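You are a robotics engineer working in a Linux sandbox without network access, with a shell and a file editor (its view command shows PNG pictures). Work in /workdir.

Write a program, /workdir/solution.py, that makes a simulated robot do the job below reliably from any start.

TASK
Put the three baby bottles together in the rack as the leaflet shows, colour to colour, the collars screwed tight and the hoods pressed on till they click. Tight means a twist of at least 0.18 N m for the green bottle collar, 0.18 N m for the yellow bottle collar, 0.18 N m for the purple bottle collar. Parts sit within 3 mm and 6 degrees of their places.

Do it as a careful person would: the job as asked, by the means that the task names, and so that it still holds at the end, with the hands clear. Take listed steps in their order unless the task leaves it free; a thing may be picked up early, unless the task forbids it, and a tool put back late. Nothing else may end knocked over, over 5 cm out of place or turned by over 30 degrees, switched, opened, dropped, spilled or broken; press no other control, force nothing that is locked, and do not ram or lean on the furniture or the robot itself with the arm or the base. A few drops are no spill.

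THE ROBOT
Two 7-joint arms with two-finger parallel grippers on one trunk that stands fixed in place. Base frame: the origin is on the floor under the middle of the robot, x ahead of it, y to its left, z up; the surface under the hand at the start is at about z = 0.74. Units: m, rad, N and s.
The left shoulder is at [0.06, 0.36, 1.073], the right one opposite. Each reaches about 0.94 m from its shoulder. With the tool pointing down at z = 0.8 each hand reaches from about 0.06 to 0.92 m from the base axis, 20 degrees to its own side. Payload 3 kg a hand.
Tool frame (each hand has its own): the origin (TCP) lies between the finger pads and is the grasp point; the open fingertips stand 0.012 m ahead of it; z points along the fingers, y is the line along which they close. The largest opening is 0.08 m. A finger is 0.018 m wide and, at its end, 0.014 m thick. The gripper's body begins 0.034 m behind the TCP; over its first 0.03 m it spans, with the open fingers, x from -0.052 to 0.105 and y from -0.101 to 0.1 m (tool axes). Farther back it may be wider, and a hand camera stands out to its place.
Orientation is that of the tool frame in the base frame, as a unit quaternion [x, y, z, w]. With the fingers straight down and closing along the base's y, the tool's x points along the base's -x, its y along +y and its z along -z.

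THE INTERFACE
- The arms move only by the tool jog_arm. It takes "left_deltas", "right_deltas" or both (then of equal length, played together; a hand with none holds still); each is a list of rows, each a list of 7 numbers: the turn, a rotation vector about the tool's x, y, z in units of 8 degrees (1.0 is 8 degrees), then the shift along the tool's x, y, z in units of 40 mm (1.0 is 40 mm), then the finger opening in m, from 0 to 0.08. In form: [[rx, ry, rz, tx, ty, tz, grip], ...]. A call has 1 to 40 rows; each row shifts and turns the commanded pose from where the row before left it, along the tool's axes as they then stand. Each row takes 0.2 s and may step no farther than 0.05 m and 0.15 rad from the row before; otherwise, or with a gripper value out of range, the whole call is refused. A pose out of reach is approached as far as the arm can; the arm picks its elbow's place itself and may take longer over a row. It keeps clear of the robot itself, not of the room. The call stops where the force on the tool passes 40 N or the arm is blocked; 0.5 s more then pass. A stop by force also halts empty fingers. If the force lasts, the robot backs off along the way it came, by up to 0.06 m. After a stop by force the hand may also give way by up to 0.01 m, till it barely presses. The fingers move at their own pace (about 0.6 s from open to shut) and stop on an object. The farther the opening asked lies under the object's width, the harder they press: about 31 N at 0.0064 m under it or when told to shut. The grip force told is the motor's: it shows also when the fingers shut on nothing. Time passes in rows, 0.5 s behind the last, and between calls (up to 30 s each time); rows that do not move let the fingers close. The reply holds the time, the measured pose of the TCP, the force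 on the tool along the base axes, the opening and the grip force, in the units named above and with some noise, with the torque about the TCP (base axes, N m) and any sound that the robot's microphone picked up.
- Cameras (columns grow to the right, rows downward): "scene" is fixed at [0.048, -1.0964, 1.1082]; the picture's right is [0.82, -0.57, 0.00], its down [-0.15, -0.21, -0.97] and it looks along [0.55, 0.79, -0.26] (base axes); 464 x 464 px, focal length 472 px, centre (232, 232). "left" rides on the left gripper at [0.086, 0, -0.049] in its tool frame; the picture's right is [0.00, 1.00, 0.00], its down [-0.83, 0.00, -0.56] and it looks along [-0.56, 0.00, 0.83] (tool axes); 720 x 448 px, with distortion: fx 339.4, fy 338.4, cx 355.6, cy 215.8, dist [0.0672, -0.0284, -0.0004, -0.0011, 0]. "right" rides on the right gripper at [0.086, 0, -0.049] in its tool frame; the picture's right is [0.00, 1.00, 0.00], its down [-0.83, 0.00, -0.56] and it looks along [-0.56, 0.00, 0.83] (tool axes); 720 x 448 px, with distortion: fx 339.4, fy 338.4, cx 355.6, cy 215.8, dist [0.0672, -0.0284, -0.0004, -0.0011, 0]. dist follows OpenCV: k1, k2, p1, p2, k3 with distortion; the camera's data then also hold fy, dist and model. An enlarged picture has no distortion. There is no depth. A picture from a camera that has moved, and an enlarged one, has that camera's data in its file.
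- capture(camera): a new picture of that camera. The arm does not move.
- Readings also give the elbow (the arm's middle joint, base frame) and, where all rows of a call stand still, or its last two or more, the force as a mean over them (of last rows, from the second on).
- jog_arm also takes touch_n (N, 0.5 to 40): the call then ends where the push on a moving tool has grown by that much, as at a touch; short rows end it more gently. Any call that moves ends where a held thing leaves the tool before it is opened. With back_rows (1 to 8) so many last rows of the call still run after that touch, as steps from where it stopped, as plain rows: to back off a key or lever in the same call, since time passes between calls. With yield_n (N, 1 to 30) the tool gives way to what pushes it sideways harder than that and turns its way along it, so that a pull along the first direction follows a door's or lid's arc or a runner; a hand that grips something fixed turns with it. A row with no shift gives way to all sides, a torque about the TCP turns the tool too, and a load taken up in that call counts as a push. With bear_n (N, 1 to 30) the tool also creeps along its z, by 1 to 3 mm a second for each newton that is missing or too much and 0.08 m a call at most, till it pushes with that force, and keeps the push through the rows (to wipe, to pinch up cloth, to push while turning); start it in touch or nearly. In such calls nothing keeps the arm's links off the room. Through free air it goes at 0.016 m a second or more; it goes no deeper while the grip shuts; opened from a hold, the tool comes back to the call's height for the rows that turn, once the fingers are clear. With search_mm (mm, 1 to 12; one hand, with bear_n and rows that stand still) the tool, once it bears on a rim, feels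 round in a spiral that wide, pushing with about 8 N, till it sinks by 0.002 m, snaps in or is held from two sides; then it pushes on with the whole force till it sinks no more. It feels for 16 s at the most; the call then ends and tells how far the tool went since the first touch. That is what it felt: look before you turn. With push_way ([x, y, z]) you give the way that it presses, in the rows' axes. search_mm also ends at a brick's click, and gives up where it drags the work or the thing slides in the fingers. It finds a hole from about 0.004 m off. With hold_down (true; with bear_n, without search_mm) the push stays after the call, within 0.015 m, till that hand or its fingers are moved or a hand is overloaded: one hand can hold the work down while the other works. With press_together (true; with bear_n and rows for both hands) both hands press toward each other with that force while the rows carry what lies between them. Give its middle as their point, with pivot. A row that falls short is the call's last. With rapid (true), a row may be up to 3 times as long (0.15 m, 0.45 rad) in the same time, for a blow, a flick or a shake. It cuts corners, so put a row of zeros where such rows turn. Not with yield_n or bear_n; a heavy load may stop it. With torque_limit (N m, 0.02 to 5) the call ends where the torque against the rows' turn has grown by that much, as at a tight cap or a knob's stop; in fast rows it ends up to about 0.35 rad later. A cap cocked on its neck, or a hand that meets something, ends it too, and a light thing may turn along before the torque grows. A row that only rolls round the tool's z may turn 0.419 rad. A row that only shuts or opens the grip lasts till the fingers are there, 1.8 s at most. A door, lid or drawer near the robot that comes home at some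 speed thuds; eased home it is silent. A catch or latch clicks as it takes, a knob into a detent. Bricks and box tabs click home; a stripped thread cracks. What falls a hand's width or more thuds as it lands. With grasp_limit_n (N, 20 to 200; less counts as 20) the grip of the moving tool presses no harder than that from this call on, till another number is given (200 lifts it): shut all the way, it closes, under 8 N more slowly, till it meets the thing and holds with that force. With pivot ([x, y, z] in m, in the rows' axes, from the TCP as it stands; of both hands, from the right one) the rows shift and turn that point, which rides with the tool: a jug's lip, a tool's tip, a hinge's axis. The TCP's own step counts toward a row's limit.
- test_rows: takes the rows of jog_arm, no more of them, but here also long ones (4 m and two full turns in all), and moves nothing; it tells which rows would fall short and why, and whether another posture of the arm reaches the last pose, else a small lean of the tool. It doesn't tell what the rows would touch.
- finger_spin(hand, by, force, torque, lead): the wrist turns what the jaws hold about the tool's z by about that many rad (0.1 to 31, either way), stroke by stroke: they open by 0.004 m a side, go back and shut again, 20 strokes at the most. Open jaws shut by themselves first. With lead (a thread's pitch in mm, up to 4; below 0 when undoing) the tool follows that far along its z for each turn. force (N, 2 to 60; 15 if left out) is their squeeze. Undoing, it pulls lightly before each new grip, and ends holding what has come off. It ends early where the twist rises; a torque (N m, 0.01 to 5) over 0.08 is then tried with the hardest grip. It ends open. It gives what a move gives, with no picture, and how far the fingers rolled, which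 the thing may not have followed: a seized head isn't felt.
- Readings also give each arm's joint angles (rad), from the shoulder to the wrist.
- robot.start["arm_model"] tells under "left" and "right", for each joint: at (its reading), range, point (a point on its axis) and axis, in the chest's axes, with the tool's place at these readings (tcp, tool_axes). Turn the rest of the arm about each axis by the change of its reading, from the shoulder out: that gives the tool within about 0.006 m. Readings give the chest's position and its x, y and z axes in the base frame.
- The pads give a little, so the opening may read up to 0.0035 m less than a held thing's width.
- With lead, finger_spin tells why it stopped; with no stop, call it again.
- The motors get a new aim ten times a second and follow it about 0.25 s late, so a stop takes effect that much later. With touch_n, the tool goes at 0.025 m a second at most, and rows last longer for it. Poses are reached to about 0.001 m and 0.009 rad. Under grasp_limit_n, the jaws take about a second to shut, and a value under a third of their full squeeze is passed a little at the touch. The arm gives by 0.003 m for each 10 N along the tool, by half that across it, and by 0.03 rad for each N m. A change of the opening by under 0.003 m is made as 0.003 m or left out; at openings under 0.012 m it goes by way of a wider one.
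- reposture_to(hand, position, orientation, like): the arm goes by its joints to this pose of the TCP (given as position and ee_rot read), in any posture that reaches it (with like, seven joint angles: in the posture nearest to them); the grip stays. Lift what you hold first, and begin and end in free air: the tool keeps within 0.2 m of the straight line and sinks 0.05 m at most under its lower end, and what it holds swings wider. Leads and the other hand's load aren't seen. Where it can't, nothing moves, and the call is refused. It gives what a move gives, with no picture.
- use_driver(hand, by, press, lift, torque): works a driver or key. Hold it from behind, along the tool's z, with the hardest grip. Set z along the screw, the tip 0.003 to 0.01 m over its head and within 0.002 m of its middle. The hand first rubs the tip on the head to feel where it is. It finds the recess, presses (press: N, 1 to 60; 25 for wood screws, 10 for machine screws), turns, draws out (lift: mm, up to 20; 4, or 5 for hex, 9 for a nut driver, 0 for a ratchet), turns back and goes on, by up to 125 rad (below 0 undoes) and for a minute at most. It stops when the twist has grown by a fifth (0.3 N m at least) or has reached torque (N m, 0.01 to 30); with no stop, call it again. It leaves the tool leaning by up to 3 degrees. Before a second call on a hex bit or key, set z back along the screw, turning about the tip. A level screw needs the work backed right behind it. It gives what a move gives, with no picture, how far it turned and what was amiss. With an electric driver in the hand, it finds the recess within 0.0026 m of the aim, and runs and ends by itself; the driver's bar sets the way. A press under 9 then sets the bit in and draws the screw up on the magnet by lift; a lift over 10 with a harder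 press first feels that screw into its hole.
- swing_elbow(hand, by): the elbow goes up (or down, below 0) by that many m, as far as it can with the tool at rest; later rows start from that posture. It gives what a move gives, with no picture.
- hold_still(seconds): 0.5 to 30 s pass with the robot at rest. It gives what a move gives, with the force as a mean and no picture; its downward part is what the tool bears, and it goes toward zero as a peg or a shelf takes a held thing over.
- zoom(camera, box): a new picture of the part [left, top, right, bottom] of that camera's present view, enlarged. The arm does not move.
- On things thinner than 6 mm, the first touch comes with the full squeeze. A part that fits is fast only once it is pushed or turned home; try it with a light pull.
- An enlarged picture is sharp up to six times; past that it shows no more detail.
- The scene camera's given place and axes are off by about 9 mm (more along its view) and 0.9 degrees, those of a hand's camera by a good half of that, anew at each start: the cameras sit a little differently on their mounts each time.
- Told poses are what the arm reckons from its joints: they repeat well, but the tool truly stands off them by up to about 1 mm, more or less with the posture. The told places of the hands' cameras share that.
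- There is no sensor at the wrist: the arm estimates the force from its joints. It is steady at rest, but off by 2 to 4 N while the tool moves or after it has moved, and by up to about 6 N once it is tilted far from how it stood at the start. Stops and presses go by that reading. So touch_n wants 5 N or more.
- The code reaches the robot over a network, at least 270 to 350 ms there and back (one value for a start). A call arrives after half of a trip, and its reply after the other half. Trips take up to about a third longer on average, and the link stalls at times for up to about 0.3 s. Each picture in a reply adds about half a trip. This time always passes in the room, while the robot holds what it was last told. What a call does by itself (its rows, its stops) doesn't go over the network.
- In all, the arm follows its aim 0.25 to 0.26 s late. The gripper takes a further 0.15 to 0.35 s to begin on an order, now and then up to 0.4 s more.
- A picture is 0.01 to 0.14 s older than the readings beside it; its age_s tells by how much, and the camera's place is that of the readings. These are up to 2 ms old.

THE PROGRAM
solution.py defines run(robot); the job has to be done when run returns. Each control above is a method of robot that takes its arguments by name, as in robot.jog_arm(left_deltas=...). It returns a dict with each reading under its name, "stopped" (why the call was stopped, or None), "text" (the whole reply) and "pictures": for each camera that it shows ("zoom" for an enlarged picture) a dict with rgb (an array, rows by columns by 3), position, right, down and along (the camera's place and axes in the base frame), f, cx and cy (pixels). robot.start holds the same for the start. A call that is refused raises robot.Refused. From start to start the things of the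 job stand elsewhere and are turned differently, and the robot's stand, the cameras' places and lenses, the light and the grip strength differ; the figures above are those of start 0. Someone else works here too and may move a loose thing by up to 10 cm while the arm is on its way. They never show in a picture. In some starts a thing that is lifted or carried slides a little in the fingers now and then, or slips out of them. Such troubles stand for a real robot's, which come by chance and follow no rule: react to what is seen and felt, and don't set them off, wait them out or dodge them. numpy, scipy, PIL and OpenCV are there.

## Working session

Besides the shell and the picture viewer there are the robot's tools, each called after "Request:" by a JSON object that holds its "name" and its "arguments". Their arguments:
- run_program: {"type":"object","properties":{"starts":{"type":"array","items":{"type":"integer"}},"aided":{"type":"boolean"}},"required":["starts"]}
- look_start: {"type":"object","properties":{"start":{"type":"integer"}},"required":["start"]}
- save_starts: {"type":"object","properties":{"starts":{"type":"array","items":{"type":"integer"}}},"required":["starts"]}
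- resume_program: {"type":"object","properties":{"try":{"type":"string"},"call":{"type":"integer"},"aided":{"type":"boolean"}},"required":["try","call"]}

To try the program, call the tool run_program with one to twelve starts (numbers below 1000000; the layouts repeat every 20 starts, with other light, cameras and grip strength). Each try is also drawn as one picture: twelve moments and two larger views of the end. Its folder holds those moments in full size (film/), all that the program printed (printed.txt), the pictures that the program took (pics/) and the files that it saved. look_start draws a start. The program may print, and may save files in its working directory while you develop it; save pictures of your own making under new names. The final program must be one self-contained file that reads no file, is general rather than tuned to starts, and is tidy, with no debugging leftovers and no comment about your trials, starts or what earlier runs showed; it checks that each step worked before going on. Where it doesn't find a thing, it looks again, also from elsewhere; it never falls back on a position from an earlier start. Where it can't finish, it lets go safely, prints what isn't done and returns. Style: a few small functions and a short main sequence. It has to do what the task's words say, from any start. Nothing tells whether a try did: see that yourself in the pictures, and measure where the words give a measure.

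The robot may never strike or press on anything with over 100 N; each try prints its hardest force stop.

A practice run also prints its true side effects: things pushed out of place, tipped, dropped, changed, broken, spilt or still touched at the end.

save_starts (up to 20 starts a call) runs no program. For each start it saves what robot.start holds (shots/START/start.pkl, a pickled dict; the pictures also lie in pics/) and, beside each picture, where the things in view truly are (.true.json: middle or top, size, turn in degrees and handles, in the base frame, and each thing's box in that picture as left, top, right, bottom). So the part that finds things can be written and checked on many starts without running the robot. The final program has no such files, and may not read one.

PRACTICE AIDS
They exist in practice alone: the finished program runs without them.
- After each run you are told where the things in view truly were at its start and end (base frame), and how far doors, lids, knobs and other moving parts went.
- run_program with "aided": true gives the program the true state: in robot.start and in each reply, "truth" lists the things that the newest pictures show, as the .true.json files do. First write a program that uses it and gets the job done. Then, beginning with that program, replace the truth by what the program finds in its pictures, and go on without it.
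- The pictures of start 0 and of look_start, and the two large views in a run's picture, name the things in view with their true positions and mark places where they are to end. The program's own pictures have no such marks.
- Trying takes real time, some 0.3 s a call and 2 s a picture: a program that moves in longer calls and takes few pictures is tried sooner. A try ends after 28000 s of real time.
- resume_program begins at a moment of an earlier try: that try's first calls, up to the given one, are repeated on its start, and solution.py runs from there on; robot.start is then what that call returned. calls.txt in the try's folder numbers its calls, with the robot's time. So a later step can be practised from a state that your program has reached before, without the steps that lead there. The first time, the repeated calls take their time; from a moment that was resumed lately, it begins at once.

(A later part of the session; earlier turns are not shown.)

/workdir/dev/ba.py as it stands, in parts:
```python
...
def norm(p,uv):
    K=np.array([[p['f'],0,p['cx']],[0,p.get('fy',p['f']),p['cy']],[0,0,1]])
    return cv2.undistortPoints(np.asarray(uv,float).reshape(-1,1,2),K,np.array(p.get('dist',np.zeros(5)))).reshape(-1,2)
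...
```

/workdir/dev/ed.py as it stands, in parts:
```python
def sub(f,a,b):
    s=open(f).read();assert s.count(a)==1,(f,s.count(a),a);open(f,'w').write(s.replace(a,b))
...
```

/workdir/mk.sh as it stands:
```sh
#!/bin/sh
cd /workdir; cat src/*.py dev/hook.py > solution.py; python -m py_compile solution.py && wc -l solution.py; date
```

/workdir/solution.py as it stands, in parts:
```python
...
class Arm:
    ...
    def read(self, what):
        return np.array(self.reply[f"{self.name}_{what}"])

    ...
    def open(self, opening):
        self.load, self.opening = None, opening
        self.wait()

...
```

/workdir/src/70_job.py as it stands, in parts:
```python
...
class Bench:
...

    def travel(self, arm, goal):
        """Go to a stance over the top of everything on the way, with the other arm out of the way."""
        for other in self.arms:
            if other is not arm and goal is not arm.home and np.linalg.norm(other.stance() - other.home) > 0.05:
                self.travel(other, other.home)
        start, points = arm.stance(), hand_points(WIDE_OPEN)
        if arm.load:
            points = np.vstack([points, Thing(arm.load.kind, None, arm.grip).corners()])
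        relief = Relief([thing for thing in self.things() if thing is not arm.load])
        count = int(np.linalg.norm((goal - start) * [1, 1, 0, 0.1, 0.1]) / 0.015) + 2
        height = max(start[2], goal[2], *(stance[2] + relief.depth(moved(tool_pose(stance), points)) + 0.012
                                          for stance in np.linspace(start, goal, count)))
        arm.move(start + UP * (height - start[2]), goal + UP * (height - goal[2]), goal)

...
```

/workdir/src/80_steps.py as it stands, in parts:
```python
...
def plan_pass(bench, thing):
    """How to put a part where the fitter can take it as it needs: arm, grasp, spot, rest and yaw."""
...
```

```bash
cd /workdir && cat src/80_steps.py src/90_main.py dev/hook.py
```

```text
# ---------------------------------------------------------------- taking and placing parts

def first_in_reach(arm, options):
    return next((stance for _, stance in options[:8] if arm.reaches(stance + UP * 2 * HOVER, stance)), None)


def grasp_options(arm, thing, relief, to_fit):
    options = [(stance, cost) for stance, cost, ready in grasps(thing) if ready or not to_fit]
    return ranked(arm, options, relief, HANDLING[thing.kind].opening * MM)


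def follow(thing, view):
    """Refine the place of a part on the table; tells whether it is still about there."""
    seen = Thing(thing.kind, thing.colour, thing.pose)
    fit([view], {seen: on_table(seen)}, (14, 8, 4, 2))
    LOG("follow", seen, view)
    if agreement(seen, [view]) < 0.5 or np.linalg.norm(seen.middle() - thing.middle()) > 0.012:
        return False
    thing.pose = seen.pose
    return True


def pick(bench, arm, thing, stance):
    """Look at a part from just above its grasp, take it and lift it."""
    handling, grip = HANDLING[thing.kind], np.linalg.inv(tool_pose(stance)) @ thing.pose
    arm.opening = handling.opening * MM
    bench.travel(arm, stance + UP * HOVER)
    view = arm.look()
    if not follow(thing, view):
        bench.loose.remove(thing)
        bench.review([view])
        raise Trouble(f"the {thing} isn't where it was")
    bench.review([view])
    stance = stance_of(thing.pose @ np.linalg.inv(grip), stance[3])
    if not bench.relief(without=thing).clearance(stance, arm.opening):
        raise Trouble(f"something is in the way of the {thing}")
    arm.move(stance + UP * (HOVER - 0.015))
    for above in (8 * MM, 0):
        if not arm.nudge(stance[:3] + [0, 0, above] - arm.read("position"), step=5 * MM, touch_n=9):
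            raise Trouble(f"the hand met something over the {thing}")
    width = arm.shut(handling.squeeze) / MM
    if not handling.widths[0] < width < handling.widths[1]:
        raise Trouble(f"the jaws stopped at {width:.0f} mm on the {thing}")
    grip = np.linalg.inv(arm.tool()) @ thing.pose
    arm.load, arm.grip = thing, shift(y=-moved(grip, [0, 0, handling.pads * MM])[1]) @ grip
    arm.nudge([0, 0, 0.025], step=0.01)
    LOG("picked", thing, arm)


def check_grip(arm):
    """See how the part now sits in the fingers."""
    thing, view, tool = arm.load, arm.look(), arm.tool()
    expected = thing.pose
    spread = np.array([2 * MM, 0.5 * MM, 1 * MM, 0.5 * DEG, 2 * DEG, (thing.kind == "ring") * DEG])
    fit([view], {thing: (tool, spread)}, (12, 6, 3, 2))
    LOG("grip", thing, view, arm, expected)
    if view.support(thing)[0] < 0.4:
        thing.pose = expected
    arm.grip = np.linalg.inv(tool) @ thing.pose
    return view


def put_down_stance(thing, grip, spot, yaw, tilt):
    """The stance in which a held part rests on the table at a spot."""
    held = Thing(thing.kind, None, tool_pose([0, 0, 0, yaw, tilt]) @ grip)
    return np.array([*(spot - held.middle()[:2]), TABLE - held.corners()[:, 2].min(), yaw, tilt])


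def resting_tilt(grip, rest):
    return min((wrapped(lean(grip) + sign * rest[1] * DEG) for sign in (-1, 1)), key=abs)


def free_spots(bench, relief, arm):
    """Places on the table with room around them that this arm and the fitter reach, the best first."""
    room = cv2.distanceTransform((relief.top == 0).astype(np.uint8), cv2.DIST_L2, 5) * relief.CELL
    spots = np.array([spot for spot in product(np.arange(0.3, 0.9, 0.02), np.arange(-0.8, 0.8, 0.02))
                      if cv2.pointPolygonTest(bench.safe_area, spot, True) > -0.005])
    spans = np.array([np.linalg.norm(spots - a.shoulder[:2], axis=1) for a in (arm, bench.fitter)])
    cost = -np.minimum(room[relief.cells(spots)], 0.1) + np.sum(ramp(abs(spans - 0.55), 0.15, 0.45), axis=0) * 0.15
    cost += 0.02 * np.linalg.norm(spots - bench.rack.middle()[:2], axis=1)
    return spots[np.argsort(cost)]


def plan_pass(bench, thing):
    """How to put a part where the fitter can take it as it needs: arm, grasp, spot, rest and yaw."""
    relief, opening = bench.relief(without=thing), HANDLING[thing.kind].opening * MM
    options = sorted(((cost, arm.name, arm, stance) for arm in bench.arms
                      for cost, stance in grasp_options(arm, thing, relief, False)[:8]), key=lambda option: option[:2])
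    for rest, (_, _, arm, stance) in product(RESTS[thing.kind], options):
        grip = np.linalg.inv(tool_pose(stance)) @ thing.pose
        tilt = resting_tilt(grip, rest)
        if abs(tilt) > 55 * DEG or not arm.reaches(stance + UP * 2 * HOVER, stance):
            continue
        plans = []
        for spot in free_spots(bench, relief, arm)[:24:3]:
            drops = [(put_down_stance(thing, grip, spot, yaw, tilt), 0) for yaw in np.arange(0, 360, 30) * DEG]
            for cost, drop in ranked(arm, drops, relief, opening)[:12 if thing.kind in ("ring", "straw") else 1]:
                placed = Thing(thing.kind, thing.colour, tool_pose(drop) @ grip)
                corners = placed.corners()
                if relief.widened[3][relief.cells(corners)].max() < TABLE + 5 * MM:
                    plans += [(cost + then, spot, drop) for then, _ in grasp_options(bench.fitter, placed, relief, True)[:1]]
            if len(plans) > 2:
                break
        for _, spot, drop in sorted(plans, key=lambda plan: plan[0])[:4]:
            if arm.reaches(drop + UP * 2 * HOVER, drop):
                return arm, stance, spot, rest, drop[3]
    raise Trouble(f"there is no way to take the {thing}")


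def pass_over(bench, thing):
    """Put a part down where the fitter can take it as it needs."""
    arm, stance, spot, rest, yaw = plan_pass(bench, thing)
    pick(bench, arm, thing, stance)
    bench.travel(arm, put_down_stance(thing, arm.grip, spot, yaw, resting_tilt(arm.grip, rest)) + UP * 0.04)
    check_grip(arm)
    drop = put_down_stance(thing, arm.grip, spot, yaw, resting_tilt(arm.grip, rest))
    arm.move(drop + UP * 0.015)
    arm.nudge(drop[:3] - [0, 0, 2.5 * MM] - arm.read("position"), step=2.5 * MM, touch_n=6)
    arm.ease_off()
    thing.pose = tool_pose(drop) @ arm.grip
    arm.open(HANDLING[thing.kind].opening * MM)
    arm.nudge([0, 0, HOVER])
    LOG("passed", thing, arm)


def fitting_stance(bench, arm, seat, foot, yaw):
    """The stance with the held part upright over a seat, its foot so many mm above the bottle's."""
    lead = HANDLING[arm.load.kind].lead
    return stance_with(moved(arm.grip, [0, 0, lead * MM]), moved(seat, [0, 0, (foot + lead) * MM]), yaw, lean(arm.grip))


def fitting_yaws(bench, arm):
    if arm.load.kind != "ring":
        return np.arange(0, 360, 15) * DEG
    handles = heading((tool_pose([0, 0, 0, 0, lean(arm.grip)]) @ arm.grip)[:3, 0])
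    return heading(bench.rack.pose[:3, 1]) - handles + np.array([0, np.pi])


def insert(arm, seat):
    """Lower the held part into its place, feeling for the way where it catches."""
    thing, handling = arm.load, HANDLING[arm.load.kind]

    def way_to(foot):
        return moved(seat, [0, 0, (foot + handling.lead) * MM]) - moved(thing.pose, [0, 0, handling.lead * MM])

    if arm.nudge(way_to(handling.entry + 9), step=5 * MM, touch_n=9):
        for above in (5, 3, 2):
            if np.linalg.norm(way_to(0)[:2]) > 0.3 * MM:
                arm.nudge(way_to(handling.entry + above), step=2 * MM)
        LOG("entry", thing, arm, way_to(handling.entry))
        arm.nudge(way_to(handling.seat - 1), step=2.5 * MM, touch_n=8)
    for _ in range(2):
        LOG("depth", thing, arm, way_to(handling.seat))
        if way_to(handling.seat)[2] > -2.5 * MM:
            return
        arm.wait(2, bear_n=10, search_mm=4, push_way=[float(-c) for c in arm.tool()[2, :3]])
        arm.ease_off()
        arm.nudge([0, 0, min(0, way_to(handling.seat - 1)[2])], step=2.5 * MM, touch_n=10)
    if way_to(handling.seat)[2] < -2.5 * MM:
        arm.nudge(way_to(0) * [0, 0, 1] + [0, 0, (handling.entry + 15) * MM])
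        raise Trouble(f"the {thing} doesn't go into its place")


def inspect(bench, thing, colour, view, foot):
    """Measure a fitted part and the bottle under it; tells whether the part sits in its place."""
    bottle = next(part for part in bench.fitted + [thing] if (part.kind, part.colour) == ("bottle", colour))
    seen = Thing("bottle", colour, bench.seats[colour])
    fit([view], {seen: (seen.pose, np.array([0.7 * MM, 0.7 * MM, 0, 0, 0, 0]))}, (5, 3, 2))
    if view.support(seen)[0] > 0.4:
        bottle.pose = bench.seats[colour] = seen.pose
    LOG("axis", seen, view)
    seat = bench.seats[colour]
    thing.pose = seat @ shift(z=foot * MM) @ turn(z=heading(thing.pose[:3, 0]) - heading(seat[:3, 0]))
    expected = thing.middle()
    spread = np.array([2 * MM, 2 * MM, 1.5 * MM, 2 * DEG, 2 * DEG, (thing.kind == "ring") * 10 * DEG])
    if thing is not bottle:
        fit([view], {thing: (shift(*expected), spread)}, (10, 5, 3, 2))
    LOG("inspect", thing, view, expected)
    return view.support(thing)[0] > 0.35 and np.linalg.norm(thing.middle() - expected) < 3 * MM


def put_on(bench, colour):
    """Fit the part in the fitter's hand to the bottle of a colour."""
    arm, seat = bench.fitter, bench.seats[colour]
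    thing, handling = arm.load, HANDLING[arm.load.kind]
    stack = [part for part in bench.fitted if np.linalg.norm((part.middle() - seat[:3, 3])[:2]) < 0.015]
    relief = Relief([part for part in bench.things() if part not in stack + [thing]])
    options = [(fitting_stance(bench, arm, seat, handling.seat, yaw), 0) for yaw in fitting_yaws(bench, arm)]
    stance = first_in_reach(arm, ranked(arm, options, relief, handling.opening * MM))
    if stance is None:
        raise Trouble(f"the {thing} can't be brought to the rack in this grip")
    top = max(part.corners()[:, 2].max() for part in stack + [bench.rack])
    over = (top - seat[2, 3]) / MM + 22 - (handling.lead if thing.kind == "ring" else 0)
    bench.travel(arm, fitting_stance(bench, arm, seat, over, stance[3]))
    check_grip(arm)
    yaw = stance[3] + min(wrapped(fitting_yaws(bench, arm) - stance[3]), key=abs)
    arm.move(fitting_stance(bench, arm, seat, over - 10, yaw))
    if thing.kind == "hood":
        press_on(arm, seat)
    else:
        insert(arm, seat)
    arm.ease_off()
    arm.open(handling.opening * MM)
    arm.nudge([0, 0, 0.05])
    if not inspect(bench, thing, colour, arm.look(), handling.seat):
        raise Trouble(f"the {thing} doesn't sit in its place")
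    bench.loose.remove(thing)
    bench.fitted.append(thing)


def press_on(arm, seat):
    """Press the held hood down until it clicks."""
    thing, handling = arm.load, HANDLING["hood"]
    for above in (9, 4, 2):
        arm.nudge(moved(seat, [0, 0, (handling.entry + above) * MM]) - thing.pose[:3, 3], step=5 * MM, touch_n=9)
    arm.nudge([0, 0, -0.014], step=2 * MM, touch_n=6)
    for push in (20, 25, 29):
        if "snap" in arm.reply["text"]:
            return
        arm.wait(8, bear_n=push)
    if "snap" not in arm.reply["text"]:
        raise Trouble(f"the {thing} didn't click")


def grip_collar(bench, colour, foot, turning):
    """Take the collar on a bottle by its upper step, with room in the wrist to turn it so far."""
    arm, place = bench.fitter, moved(bench.seats[colour], [0, 0, (foot + 26.5) * MM])
    low, high = arm.yaw_range(place)
    stance = np.array([*place, min(high, max(arm.stance()[3], low + turning)), 0])
    if np.linalg.norm(arm.stance()[:3] - place) > 0.015:
        arm.opening = 0.058
        bench.travel(arm, stance + UP * 0.045)
    else:
        arm.roll(arm.stance()[3] - stance[3])
    arm.move(stance + UP * 2 * MM)
    arm.nudge(place - arm.read("position"), step=2 * MM)
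    width = arm.shut(200) / MM
    if not 39 < width < 49:
        raise Trouble(f"the jaws stopped at {width:.0f} mm on the {colour} collar")
    return arm.stance()[3] - low


def screw_tight(bench, colour):
    """Turn a collar on, pressing the bottle into the rack to hold it, until the twist is well over what is asked."""
    arm, foot, push = bench.fitter, HANDLING["collar"].seat, 19
    for stroke in range(9):
        room = grip_collar(bench, colour, foot, 2 * np.pi)
        arm.wait(5, bear_n=push)
        before = arm.stance()[3]
        arm.roll(room - 45 * DEG, step=0.3, bear_n=push, torque_limit=0.3)
        twists = []
        for _ in range(8):
            arm.roll(5 * DEG, bear_n=push)
            twists.append(arm.read("moment")[2])
        foot = max(104, foot - 3 * (before - arm.stance()[3]) / (2 * np.pi))
        LOG("stroke", colour, arm, before, twists, foot)
        arm.ease_off()
        arm.open(0.058)
        if np.mean(twists[2:]) > 0.3:
            return
        push = min(26, push + 3 * (stroke > 2))
    raise Trouble(f"the {colour} collar doesn't get tight")


def handle_angle(bench, colour):
    """By how much the handles of a bottle are turned off the rack's length, anticlockwise."""
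    arm, seat = bench.fitter, bench.seats[colour]
    bench.travel(arm, np.array([*moved(seat, [0, 0, 0.2]), arm.stance()[3], 0]))
    view, rings = arm.look(), []
    for yaw in np.arange(0, 180, 6) * DEG:
        rings.append(Thing("ring", colour, seat @ shift(z=HANDLING["ring"].seat * MM) @ turn(z=yaw)))
    ring = max(rings, key=lambda ring: np.sum(view.edges(ring, 6)[3]))
    fit([view], {ring: (ring.pose, np.array([MM, MM, 0, 0, 0, 5 * DEG]))}, (8, 4, 2))
    LOG("handles", ring, view)
    next(part for part in bench.fitted if (part.kind, part.colour) == ("ring", colour)).pose = ring.pose
    return wrapped(heading(ring.pose[:3, 0]) - heading(bench.rack.pose[:3, 1]), np.pi)


def align_handles(bench, colour):
    """Turn the whole bottle by its collar, in the tightening sense, until the handles lie along the rack."""
    arm = bench.fitter
    for _ in range(4):
        angle = handle_angle(bench, colour)
        if abs(angle) < 2.5 * DEG:
            return
        grip_collar(bench, colour, 104, angle % np.pi)
        arm.roll(angle % np.pi - 0.5 * DEG, step=0.2)
        arm.open(0.058)
        arm.nudge([0, 0, 0.05])
    raise Trouble(f"the handles of the {colour} bottle don't lie along the rack")


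# ---------------------------------------------------------------- the job

def choose(bench, kind, colour):
    """The loose part to fit next and the fitter's grasp of it, which is None if it has to be passed over."""
    parts = [thing for thing in bench.loose if thing.kind == kind and thing.colour in (colour, "blue", "beige")]
    if not parts:
        raise Trouble(f"no {kind} for the {colour} bottle is to be seen")
    options = [(grasp_options(bench.fitter, thing, bench.relief(without=thing), True), thing) for thing in parts]
    grips, thing = min(options, key=lambda option: option[0][0][0] if option[0] else np.inf)
    return thing, first_in_reach(bench.fitter, grips)


def recover(bench):
    """After a trouble, free the hands and find again what may have moved."""
    near = None
    for arm in bench.arms:
        if arm.load:
            near = arm.load.middle()
            bench.loose.remove(arm.load)
        if arm.opening == 0:
            arm.open(0.06)
            arm.nudge([0, 0, 0.05])
    if bench.missing():
        bench.search(near)


def add_part(bench, kind, colour):
    for _ in range(8):
        try:
            thing, stance = choose(bench, kind, colour)
            if stance is None:
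                pass_over(bench, thing)
            else:
                pick(bench, bench.fitter, thing, stance)
                put_on(bench, colour)
                return
        except Trouble as trouble:
            print(f"{trouble}; trying again")
            recover(bench)
    raise Trouble(f"the {colour} bottle has no {kind}")


def run(robot):
    bench = Bench(robot)
    LOG("start", bench)
    try:
        bench.survey()
        LOG("survey", bench)
        bench.study_rack()
        LOG("survey", bench)
        for kind, colour in product(("bottle", "ring", "straw", "teat", "collar", "hood"), COLOURS):
            add_part(bench, kind, colour)
            if kind == "collar":
                screw_tight(bench, colour)
                bench.fitter.nudge([0, 0, 0.05])
                align_handles(bench, colour)
    except Trouble as trouble:
        print(f"Not done: {trouble}")
    for arm in bench.arms:
        bench.travel(arm, arm.home)


# ======== practice only ========
import pickle, time, traceback
np.set_printoptions(precision=1, suppress=True, linewidth=200)
class Spy:
    def __init__(s, robot): s.r, s.start, s.n, s.clock, s.truth, s.Refused, s.t0 = robot, robot.start, 0, 0, [], robot.Refused, time.time()
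    def __getattr__(s, name):
        def call(**k):
            r = getattr(s.r, name)(**k); s.n += 1; s.clock = r.get('clock', s.clock)
            if name == 'capture': s.truth = r.get('truth', [])
            extra = [l for l in r['text'].split('\n') if l.startswith(('heard', 'search')) or 'first touch' in l]
            if name == 'test_rows' and 'fall short' in r['text']: out('  test', r['text'][:170])
            if r['stopped'] or extra:
                h = 'left' if 'left_deltas' in k else 'right'
                out('  STOP' if r['stopped'] else '  note', str(r['stopped'])[:150], [e[:200] for e in extra], {a: b for a, b in k.items() if 'deltas' not in a}, r.get(h + '_position'), r.get(h + '_ft_force'), r.get(h + '_gripper_width'))
            return r
        return call
SPY = BENCH = None; NV = 0
LOGF = open('log.txt', 'w')
def out(*a): print(f'[{SPY.n} {SPY.clock:.0f}s]', *a, file=LOGF, flush=True)
_print = print
def print(*a, **k):
    if 'file' not in k and SPY: out('PRINT', *a)
    _print(*a, **k)
def terr(t):
    c = [x for x in SPY.truth if t.kind in x['name'] and (t.kind != 'bottle' or 'baby' in x['name']) and (t.colour in x['name'] or t.kind in ('teat', 'straw'))]
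    if not c: return ''
    x = min(c, key=lambda x: np.linalg.norm(t.middle() - x['centre']))
    return f"err {(t.middle() - x['centre']) * 1000} tilt {np.degrees(np.arccos(min(1, t.pose[2, 2]))):.1f}/{x.get('tilt', 0)}" + (f" yaw {np.degrees(heading(t.pose[:3, 0])):.1f}/{x['yaw']}" if t.kind == 'ring' else '')
_look = Arm.look
def look(arm):
    v = _look(arm); v.n = SPY.n; v.truth = SPY.truth
    v.meta = dict(hand=arm.name, tool=arm.tool(), width=float(arm.read('gripper_width')), eye=arm.eye.pose, blur=arm.eye.blur, truth=SPY.truth, things=[(t.kind, t.colour, t.pose) for t in BENCH.things()],
                  load=arm.load and (arm.load.kind, arm.load.colour, arm.load.pose), seats=dict(BENCH.seats), tags=[])
    VIEWS[v.n] = v.meta
    return v
VIEWS = {}
Arm.look = look
def LOG(tag, *a):
    global BENCH
    if tag == 'start': BENCH = a[0]; return
    for v in a:
        if isinstance(v, View): v.meta['tags'].append((tag, a[0].kind, a[0].colour, a[0].pose))
    sup = lambda: 'sup %.2f seen %.2f' % a[1].support(a[0]) + f' pic {a[1].n}'
    if tag == 'survey':
        out('survey', len(BENCH.loose), BENCH.missing(), [(f.kind, f.pose[:2, 3] * 1000) for f in BENCH.fixtures], [(m.eye.pose[:3, 3] * 1000, np.degrees(Rotation.from_matrix(m.eye.pose[:3, :3]).as_rotvec()) * 10) for m in BENCH.arms], 'real %.0f' % (time.time() - SPY.t0))
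    elif tag in ('follow', 'axis', 'handles'): out(tag, a[0], a[0].middle() * 1000, sup(), terr(a[0]))
    elif tag in ('picked', 'passed'): out(tag, a[0], a[1].name, np.degrees(a[1].stance()[3:]), 'w %.1f' % (1000 * a[1].read('gripper_width')))
    elif tag == 'grip':
        T = np.linalg.inv(a[2].tool()); g0, g1 = T @ a[3], T @ a[0].pose; L = [0, 0, HANDLING[a[0].kind].lead * MM]
        out(tag, a[0], 'lead moved', (moved(g1, L) - moved(g0, L)) * 1000, 'lean %.1f' % np.degrees(lean(g1) - lean(g0)), sup(), terr(a[0]), '| before', terr(Thing(a[0].kind, a[0].colour, a[3])), np.degrees(a[2].stance()[3:]), 'w %.1f' % (1000 * a[2].read('gripper_width')))
    elif tag in ('entry', 'depth'): out(tag, a[2] * 1000, 'F', a[1].read('ft_force'))
    elif tag == 'inspect': out(tag, a[0], 'off', (a[0].middle() - a[2]) * 1000, sup(), terr(a[0]))
    elif tag == 'stroke': out(tag, a[0], 'turned %.0f' % np.degrees(a[2] - a[1].stance()[3]), np.round(np.array(a[3]) * 100), 'foot %.1f' % a[4], a[1].read('position') * 1000, a[1].read('ft_force'), 'w %.1f' % (1000 * a[1].read('gripper_width')))
    else: out(tag, *a)
_run = run
def run(robot):
    global SPY
    SPY = Spy(robot)
    try: _run(SPY)
    except Exception: out(traceback.format_exc()); raise
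    finally:
        out('end real %.0f cpu %.0f' % (time.time() - SPY.t0, time.process_time())); pickle.dump(VIEWS, open('views.pkl', 'wb'))
```

```bash
cd /workdir && cat dev/ed.py && cat > /tmp/e.py <<'EOF'
exec(open('/workdir/dev/ed.py').read())
sub('src/70_job.py','''    def travel(self, arm, goal):
        """Go to a stance over the top of everything on the way, with the other arm out of the way."""
        for other in self.arms:
            if other is not arm and goal is not arm.home and np.linalg.norm(other.stance() - other.home) > 0.05:
                self.travel(other, other.home)
''','''    def park(self, but=None):
        for arm in self.arms:
            if arm is not but and np.linalg.norm(arm.stance() - arm.home) > 0.05:
                self.travel(arm, arm.home)

    def travel(self, arm, goal):
        """Go to a stance over the top of everything on the way, with the other arm out of the way."""
        if goal is not arm.home:
            self.park(but=arm)
''')
sub('src/80_steps.py','''    arm, stance, spot, rest, yaw = plan_pass(bench, thing)
''','''    bench.park()
    arm, stance, spot, rest, yaw = plan_pass(bench, thing)
''')
sub('src/90_main.py','''    options = [(grasp''','''    bench.park(but=bench.fitter)
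    options = [(grasp''')
sub('src/90_main.py','''    for arm in bench.arms:
        bench.travel(arm, arm.home)
''','''    bench.park()
''')
EOF
python /tmp/e.py; ./mk.sh; wc -l solution.py
```

```text
def sub(f,a,b):
    s=open(f).read();assert s.count(a)==1,(f,s.count(a),a);open(f,'w').write(s.replace(a,b))
def cut(f,a,b,new):
    "replace from marker a up to marker b (None = end)"
    s=open(f).read();i=s.index(a);j=s.index(b,i+1) if b else len(s);open(f,'w').write(s[:i]+new+s[j:])
1231 solution.py
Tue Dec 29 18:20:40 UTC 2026
1231 solution.py
```

Request:
{"name": "run_program", "arguments": {"starts": [40,42,43], "aided": true}}

```text
start 40: the program ran to its end; ended at 686 s after 275 calls; force stops 0; side effects: none; picture: runs/023_start40/film.png
truly, at the start (base frame, m): green banded baby bottle middle [0.663, 0.317, 0.799], turned 114.0 degrees; green handle ring middle [0.586, 0.069, 0.765], turned 171.0 degrees; vent straw middle [0.346, -0.535, 0.752], turned -177.0 degrees; bottle teat middle [0.445, -0.115, 0.759], turned 170.0 degrees; yellow banded baby bottle middle [0.787, 0.221, 0.799], turned 149.0 degrees; yellow handle ring middle [0.404, 0.239, 0.765], turned 3.0 degrees; vent straw middle [0.734, -0.488, 0.752], turned 50.0 degrees; bottle teat middle [0.359, -0.359, 0.759], turned -69.0 degrees; purple banded baby bottle middle [0.45, 0.024, 0.799], turned -173.0 degrees; purple handle ring middle [0.41, 0.13, 0.765], turned -25.0 degrees; vent straw middle [0.437, -0.444, 0.752], turned 165.0 degrees; bottle teat middle [0.48, -0.278, 0.759], turned 55.0 degrees; green bottle collar middle [0.358, -0.093, 0.75], turned 122.0 degrees; green bottle hood middle [0.635, -0.678, 0.764], turned 49.0 degrees; yellow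 bottle collar middle [0.606, 0.181, 0.75], turned 172.0 degrees; yellow bottle hood middle [0.464, -0.561, 0.764], turned 70.0 degrees
truly, at the end (base frame, m): green banded baby bottle middle [0.59, -0.076, 0.807], turned 69.0 degrees; green handle ring middle [0.586, 0.069, 0.765], turned 171.0 degrees; vent straw middle [0.346, -0.535, 0.752], turned -177.0 degrees; bottle teat middle [0.445, -0.115, 0.759], turned 170.0 degrees; yellow banded baby bottle middle [0.653, -0.215, 0.789], turned 67.0 degrees; yellow handle ring middle [0.404, 0.239, 0.765], turned 3.0 degrees; vent straw middle [0.734, -0.488, 0.752], turned 50.0 degrees; bottle teat middle [0.359, -0.359, 0.759], turned -69.0 degrees; purple banded baby bottle middle [0.45, 0.024, 0.799], turned -173.0 degrees; purple handle ring middle [0.41, 0.13, 0.765], turned -25.0 degrees; vent straw middle [0.437, -0.444, 0.752], turned 165.0 degrees; bottle teat middle [0.48, -0.278, 0.759], turned 55.0 degrees; green bottle collar middle [0.358, -0.093, 0.75], turned 122.0 degrees; green bottle hood middle [0.635, -0.678, 0.764], turned 49.0 degrees; yellow bottle collar middle [0.606, 0.181, 0.75], turned 172.0 degrees; yellow bottle hood middle [0.464, -0.561, 0.764], turned 70.0 degrees
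the yellow bottle doesn't go into its place; trying again
no bottle for the yellow bottle is to be seen; trying again
no bottle for the yellow bottle is to be seen; trying again
no bottle for the yellow bottle is to be seen; trying again
no bottle for the yellow bottle is to be seen; trying again
no bottle for the yellow bottle is to be seen; trying again
no bottle for the yellow bottle is to be seen; trying again
Not done: the yellow bottle has no bottle

start 42: the program ran to its end; ended at 215 s after 83 calls; force stops 0; side effects: none; picture: runs/023_start42/film.png
truly, at the start (base frame, m): green banded baby bottle middle [0.698, 0.218, 0.799], turned 15.0 degrees; green handle ring middle [0.619, 0.139, 0.765], turned 2.0 degrees; vent straw middle [0.585, -0.271, 0.752], turned 180.0 degrees; bottle teat middle [0.521, -0.26, 0.759], turned -152.0 degrees; yellow banded baby bottle middle [0.435, 0.209, 0.799], turned 171.0 degrees; yellow handle ring middle [0.79, 0.321, 0.765], turned 101.0 degrees; vent straw middle [0.624, -0.392, 0.752], turned 174.0 degrees; bottle teat middle [0.441, -0.365, 0.759], turned -49.0 degrees; purple banded baby bottle middle [0.697, 0.308, 0.799], turned 17.0 degrees; purple handle ring middle [0.55, 0.219, 0.765], turned 8.0 degrees; vent straw middle [0.823, -0.413, 0.752], turned 153.0 degrees; bottle teat middle [0.536, -0.357, 0.759], turned -127.0 degrees; green bottle collar middle [0.593, -0.033, 0.75], turned 9.0 degrees; green bottle hood middle [0.634, -0.494, 0.764], turned 108.0 degrees; yellow bottle collar middle [0.586, 0.043, 0.75], turned -16.0 degrees; yellow bottle hood middle [0.632, -0.576, 0.764], turned -79.0 degrees
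truly, at the end (base frame, m): green banded baby bottle middle [0.783, 0.104, 0.768], turned -141.0 degrees; green handle ring middle [0.619, 0.139, 0.765], turned 2.0 degrees; vent straw middle [0.585, -0.271, 0.752], turned 180.0 degrees; bottle teat middle [0.521, -0.26, 0.759], turned -152.0 degrees; yellow banded baby bottle middle [0.435, 0.209, 0.799], turned 171.0 degrees; yellow handle ring middle [0.79, 0.321, 0.765], turned 101.0 degrees; vent straw middle [0.624, -0.392, 0.752], turned 174.0 degrees; bottle teat middle [0.441, -0.365, 0.759], turned -49.0 degrees; purple banded baby bottle middle [0.697, 0.308, 0.799], turned 17.0 degrees; purple handle ring middle [0.55, 0.219, 0.765], turned 8.0 degrees; vent straw middle [0.823, -0.413, 0.752], turned 153.0 degrees; bottle teat middle [0.536, -0.357, 0.759], turned -127.0 degrees; green bottle collar middle [0.593, -0.033, 0.75], turned 9.0 degrees; green bottle hood middle [0.634, -0.494, 0.764], turned 108.0 degrees; yellow bottle collar middle [0.586, 0.043, 0.75], turned -16.0 degrees; yellow bottle hood middle [0.632, -0.576, 0.764], turned -79.0 degrees
the green bottle doesn't go into its place; trying again
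there is no way to take the green bottle; trying again
there is no way to take the green bottle; trying again
there is no way to take the green bottle; trying again
there is no way to take the green bottle; trying again
there is no way to take the green bottle; trying again
there is no way to take the green bottle; trying again
Not done: the green bottle has no bottle

start 43: the program ran to its end; ended at 82 s after 31 calls; force stops 0; side effects: none; picture: runs/023_start43/film.png
truly, at the start (base frame, m): green banded baby bottle middle [0.596, 0.122, 0.799], turned 49.0 degrees; green handle ring middle [0.471, 0.035, 0.765], turned 4.0 degrees; vent straw middle [0.486, -0.455, 0.752], turned 81.0 degrees; bottle teat middle [0.444, -0.358, 0.759], turned -74.0 degrees; yellow banded baby bottle middle [0.592, 0.265, 0.799], turned 21.0 degrees; yellow handle ring middle [0.415, 0.207, 0.765], turned 0.0 degrees; vent straw middle [0.408, -0.465, 0.752], turned -178.0 degrees; bottle teat middle [0.355, -0.013, 0.759], turned 129.0 degrees; purple banded baby bottle middle [0.489, 0.301, 0.799], turned -42.0 degrees; purple handle ring middle [0.374, 0.136, 0.765], turned 1.0 degrees; vent straw middle [0.552, -0.649, 0.752], turned 50.0 degrees; bottle teat middle [0.38, -0.208, 0.759], turned 5.0 degrees; green bottle collar middle [0.487, -0.229, 0.75], turned -139.0 degrees; green bottle hood middle [0.721, -0.552, 0.764], turned -13.0 degrees; yellow bottle collar middle [0.484, -0.05, 0.75], turned -130.0 degrees; yellow bottle hood middle [0.694, -0.469, 0.764], turned 77.0 degrees
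truly, at the end (base frame, m): green banded baby bottle middle [0.596, 0.122, 0.799], turned 49.0 degrees; green handle ring middle [0.471, 0.035, 0.765], turned 4.0 degrees; vent straw middle [0.486, -0.455, 0.752], turned 81.0 degrees; bottle teat middle [0.444, -0.358, 0.759], turned -74.0 degrees; yellow banded baby bottle middle [0.592, 0.265, 0.799], turned 21.0 degrees; yellow handle ring middle [0.415, 0.207, 0.765], turned 0.0 degrees; vent straw middle [0.408, -0.465, 0.752], turned -178.0 degrees; bottle teat middle [0.355, -0.013, 0.759], turned 129.0 degrees; purple banded baby bottle middle [0.489, 0.301, 0.799], turned -42.0 degrees; purple handle ring middle [0.374, 0.136, 0.765], turned 1.0 degrees; vent straw middle [0.552, -0.649, 0.752], turned 50.0 degrees; bottle teat middle [0.38, -0.208, 0.759], turned 5.0 degrees; green bottle collar middle [0.487, -0.229, 0.75], turned -139.0 degrees; green bottle hood middle [0.721, -0.552, 0.764], turned -13.0 degrees; yellow bottle collar middle [0.484, -0.05, 0.75], turned -130.0 degrees; yellow bottle hood middle [0.694, -0.469, 0.764], turned 77.0 degrees
there is no way to take the green bottle; trying again
there is no way to take the green bottle; trying again
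there is no way to take the green bottle; trying again
there is no way to take the green bottle; trying again
there is no way to take the green bottle; trying again
there is no way to take the green bottle; trying again
there is no way to take the green bottle; trying again
there is no way to take the green bottle; trying again
Not done: the green bottle has no bottle
```

```bash
cd /workdir && for s in 40 42 43; do echo == $s; cut -c1-330 runs/023_start$s/log.txt | head -50; done
```

```text
== 40
[22 51s] survey 18 [] [('rack', array([ 589.2, -200.1])), ('leaflet', array([ 702.7, -192.9])), ('stand', array([ 613.6, -510.7]))] [(array([-4.6, -1.8, 10.2]), array([-4.6,  0.9,  1.4])), (array([-5.5, -1. ,  8.5]), array([-5.7, -2.5,  4. ]))] real 36
[30 75s] survey 18 [] [('rack', array([ 590.3, -200.4])), ('leaflet', array([ 702.7, -192.9])), ('stand', array([ 615. , -514.5]))] [(array([-4.6, -1.8, 10.2]), array([-4.6,  0.9,  1.4])), (array([-5. ,  2. ,  8.9]), array([-2.9, -2.4,  3.6]))] real 49
[35 88s] follow green bottle [661.7 318.1 799. ] sup 0.93 seen 1.00 pic 35 err [-1.3  1.1  0. ] tilt 0.0/0
[40 97s] picked green bottle left [-0.1  0. ] w 35.1
[42 102s] grip green bottle lead moved [-1.2  0.1  2.2] lean -0.0 sup 0.86 seen 0.73 pic 42 err [-0.  -0.7 -2.6] tilt 0.1/0 | before err [-0.7  0.2 -0.4] tilt 0.1/0 [-59.9   0.1] w 35.1
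[46 110s] passed green bottle left [-60.4  -0. ] w 60.3
[51 121s] follow green bottle [ 479.9 -199.8  799. ] sup 0.86 seen 1.00 pic 51 err [-0.1  0.2  0. ] tilt 0.0/0
[56 131s] picked green bottle right [14.9 -0.2] w 35.1
[59 133s] grip green bottle lead moved [-3.3  0.6  1.5] lean -1.4 sup 0.71 seen 0.72 pic 59 err [ 2.3  1.5 -0.8] tilt 1.6/0 | before err [ 1.1 -0.1  0.7] tilt 0.4/0 [30.3 -0.1] w 35.1
[64 140s] entry [ 0.4 -0.5 -2.8] F [-0.6  0.6 -1.7]
[65 142s]   STOP stopped in row 6 (right hand): the force on the tool changed by as much as was asked; the commanded pose now lies on the row's line, as far along as t [] {'touch_n': 8} [0.5908, -0.0767, 0.8802] [0.5, -0.2, -0.6] 0.0351
[65 142s] depth [ -1.5  -0.2 -18.5] F [ 0.5 -0.2 -0.6]
[66 146s]   STOP stopped in row 2 (right hand): it sank and bears again, or is held from two sides; the commanded pose is now the measured one ['the right tool went since the first touch: [0.0006, -0.001, -0.02]'] {'bear_n': 10, 'search_mm': 4, 'push_way': [-0.023713413718917498, -0.004238755190874123, 0.9997098113773951]} [0.59
[67 147s] depth [-2.9 -0.5  1.4] F [ 0.5  0.4 -2. ]
[70 150s] axis green bottle [590.9 -76.  807. ] sup 0.66 seen 1.00 pic 70 err [-0.1 -0.   0. ] tilt 0.0/0
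[70 150s] inspect green bottle off [0. 0. 0.] sup 0.66 seen 1.00 pic 70 err [-0.1 -0.   0. ] tilt 0.0/0
[75 162s] follow yellow bottle [785.1 221.7 799. ] sup 0.83 seen 1.00 pic 75 err [-1.9  0.7  0. ] tilt 0.0/0
[80 171s] picked yellow bottle left [-15.1   0.2] w 34.2
[82 176s] grip yellow bottle lead moved [-2.4 -0.1  2.5] lean -0.4 sup 0.73 seen 0.72 pic 82 err [ 0.1 -0.2 -3. ] tilt 0.5/0 | before err [-1.1  1.5 -0.5] tilt 0.1/0 [-59.7   0.3] w 34.2
[86 183s] passed yellow bottle left [-60.3  -0.5] w 60.3
[91 194s] follow yellow bottle [ 480.  -200.1  799. ] sup 0.76 seen 1.00 pic 91 err [ 0.  -0.1  0. ] tilt 0.1/0
[96 204s] picked yellow bottle right [15.1  0.2] w 35.1
[99 206s] grip yellow bottle lead moved [-2.9 -0.2  1.7] lean -0.9 sup 0.60 seen 0.75 pic 99 err [ 2.4  0.9 -2. ] tilt 1.0/0 | before err [ 0.5  0.1 -0.3] tilt 0.1/0 [15.1  0.2] w 35.1
[104 213s] entry [-0.1 -0.3 -2.6] F [ 0.6  0.1 -1.5]
[105 215s]   STOP stopped in row 5 (right hand): the force on the tool changed by as much as was asked; the commanded pose now lies on the row's line, as far along as t [] {'touch_n': 8} [0.5889, -0.2002, 0.8818] [0.8, 0.3, -0.6] 0.0351
[105 215s] depth [ -0.1  -0.1 -19.6] F [ 0.8  0.3 -0.6]
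[106 233s]   note None ['the right tool went since the first touch: [-0.0011, 0.0038, -0.0003]'] {'bear_n': 10, 'search_mm': 4, 'push_way': [-0.008196073290308721, 0.0009346926072218724, 0.9999659747873175]} [0.5883, -0.1966, 0.8816] [-0.4, -2.1, 6.4] 0.0351
[108 236s]   STOP stopped in row 4 (right hand): the force on the tool changed by as much as was asked; the commanded pose now lies on the row's line, as far along as t [] {'touch_n': 10} [0.5879, -0.1944, 0.8816] [0.9, 0.8, -1.1] 0.0351
[108 236s] depth [  0.6  -5.1 -19.4] F [ 0.9  0.8 -1.1]
[109 253s]   note None ['the right tool went since the first touch: [-0.0019, 0.0029, 0.0003]'] {'bear_n': 10, 'search_mm': 4, 'push_way': [-0.007397913496240159, 0.009018770929821783, 0.9999319640089608]} [0.5864, -0.1924, 0.8818] [1.9, -3.5, 6.6] 0.0351
[111 256s]   STOP stopped in row 4 (right hand): the force on the tool changed by as much as was asked; the commanded pose now lies on the row's line, as far along as t [] {'touch_n': 10} [0.5859, -0.1907, 0.8815] [0.1, -0.2, 0.5] 0.0348
[112 257s] PRINT the yellow bottle doesn't go into its place; trying again
[141 327s] PRINT no bottle for the yellow bottle is to be seen; trying again
[163 385s] PRINT no bottle for the yellow bottle is to be seen; trying again
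[185 443s] PRINT no bottle for the yellow bottle is to be seen; trying again
[207 503s] PRINT no bottle for the yellow bottle is to be seen; trying again
[229 562s] PRINT no bottle for the yellow bottle is to be seen; trying again
[251 620s] PRINT no bottle for the yellow bottle is to be seen; trying again
[274 680s] PRINT Not done: the yellow bottle has no bottle
[275 686s] end real 483 cpu 76
== 42
[26 70s] survey 18 [] [('rack', array([ 690.7, -100.7])), ('leaflet', array([827.9, -76.1])), ('stand', array([ 715.1, -410.4]))] [(array([ 1.4,  1.3, -0.8]), array([-0.2,  0.9, -2.5])), (array([ 5.7,  3.5, -0.3]), array([-0.5,  0.4,  2.7]))] real 52
[34 90s] survey 18 [] [('rack', array([ 690.9, -100. ])), ('leaflet', array([827.9, -76.1])), ('stand', array([ 715.7, -411.1]))] [(array([ 1.4,  1.3, -0.8]), array([-0.2,  0.9, -2.5])), (array([ 5.9,  4.3, -1.5]), array([0.3, 1. , 1.8]))] real 63
[39 104s] follow green bottle [698.  216.9 799. ] sup 0.87 seen 1.00 pic 39 err [ 0.  -1.1  0. ] tilt 0.0/0
[44 113s] picked green bottle left [-90.2  -0.2] w 34.2
[46 116s] grip green bottle lead moved [-2.4 -0.8  1.6] lean -0.9 sup 0.79 seen 0.80 pic 46 err [ 2.2 -1.9 -1.7] tilt 1.0/0 | before err [ 1.2 -0.6 -0.1] tilt 0.2/0 [-29.7  -0.1] w 34.2
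[50 123s] passed green bottle left [-30.2  -1.1] w 60.2
[55 134s] follow green bottle [457.7  41.8 799. ] sup 0.88 seen 1.00 pic 55 err [0.7 0.8 0. ] tilt 0.0/0
[60 143s] picked green bottle right [45.3 -0.3] w 35.0
[63 146s] grip green bottle lead moved [-4.3 -0.7  0.1] lean -2.4 sup 0.63 seen 0.83 pic 63 err [ 2.4  1.4 -0.4] tilt 2.6/0 | before err [ 0.8  0.6 -0.2] tilt 0.2/0 [30.1 -0.1] w 35.0
[66 150s] entry [ 0.2 -0.  -5.2] F [-1.3 -0.9  0.8]
[67 152s]   STOP stopped in row 6 (right hand): the force on the tool changed by as much as was asked; the commanded pose now lies on the row's line, as far along as t [] {'touch_n': 8} [0.6913, 0.0268, 0.8818] [0.5, -1.2, 1.9] 0.035
[67 152s] depth [ -0.1  -0.4 -20.8] F [ 0.5 -1.2  1.9]
[68 170s]   note None ['the right tool went since the first touch: [-0.0014, 0.0037, 0.0]'] {'bear_n': 10, 'search_mm': 4, 'push_way': [-0.04805508020855273, 0.0017492769721895694, 0.9988431555035178]} [0.6903, 0.0302, 0.8815] [0.3, -3.7, 7.6] 0.035
[70 172s]   STOP stopped in row 4 (right hand): the force on the tool changed by as much as was asked; the commanded pose now lies on the row's line, as far along as t [] {'touch_n': 10} [0.6899, 0.0305, 0.8815] [-1.1, -1.4, 1.4] 0.035
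[70 172s] depth [  1.   -4.2 -20.5] F [-1.1 -1.4  1.4]
[71 190s]   note None ['the right tool went since the first touch: [-0.0018, 0.0044, 0.0002]'] {'bear_n': 10, 'search_mm': 4, 'push_way': [-0.04612588343327154, 0.001265009497563467, 0.9989348340249586]} [0.6879, 0.0352, 0.8817] [-0.4, -1.9, 8.8] 0.035
[74 194s]   STOP stopped in row 4 (right hand): the force on the tool changed by as much as was asked; the commanded pose now lies on the row's line, as far along as t [] {'touch_n': 10} [0.6879, 0.0353, 0.8818] [0.5, -2.0, 0.9] 0.035
[75 195s] PRINT the green bottle doesn't go into its place; trying again
[83 215s] PRINT there is no way to take the green bottle; trying again
[83 215s] PRINT there is no way to take the green bottle; trying again
[83 215s] PRINT there is no way to take the green bottle; trying again
[83 215s] PRINT there is no way to take the green bottle; trying again
[83 215s] PRINT there is no way to take the green bottle; trying again
[83 215s] PRINT there is no way to take the green bottle; trying again
[83 215s] PRINT Not done: the green bottle has no bottle
[83 215s] end real 161 cpu 21
== 43
[22 50s] survey 18 [] [('rack', array([ 589.8, -200.6])), ('leaflet', array([ 699. , -173.8])), ('stand', array([ 614.3, -510.8]))] [(array([-1.7, -3.8, -0.8]), array([-3.4, -6. , -1.8])), (array([ 1.7, -2. ,  6.6]), array([-3.7,  3.4, -2.7]))] real 34
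[30 73s] survey 18 [] [('rack', array([ 590.9, -200.2])), ('leaflet', array([ 699. , -173.8])), ('stand', array([ 615.7, -513.1]))] [(array([-1.7, -3.8, -0.8]), array([-3.4, -6. , -1.8])), (array([2.9, 1.2, 6.4]), array([-0.4,  3. , -3.6]))] real 47
[31 82s] PRINT there is no way to take the green bottle; trying again
[31 82s] PRINT there is no way to take the green bottle; trying again
[31 82s] PRINT there is no way to take the green bottle; trying again
[31 82s] PRINT there is no way to take the green bottle; trying again
[31 82s] PRINT there is no way to take the green bottle; trying again
[31 82s] PRINT there is no way to take the green bottle; trying again
[31 82s] PRINT there is no way to take the green bottle; trying again
[31 82s] PRINT there is no way to take the green bottle; trying again
[31 82s] PRINT Not done: the green bottle has no bottle
[31 82s] end real 51 cpu 10
```

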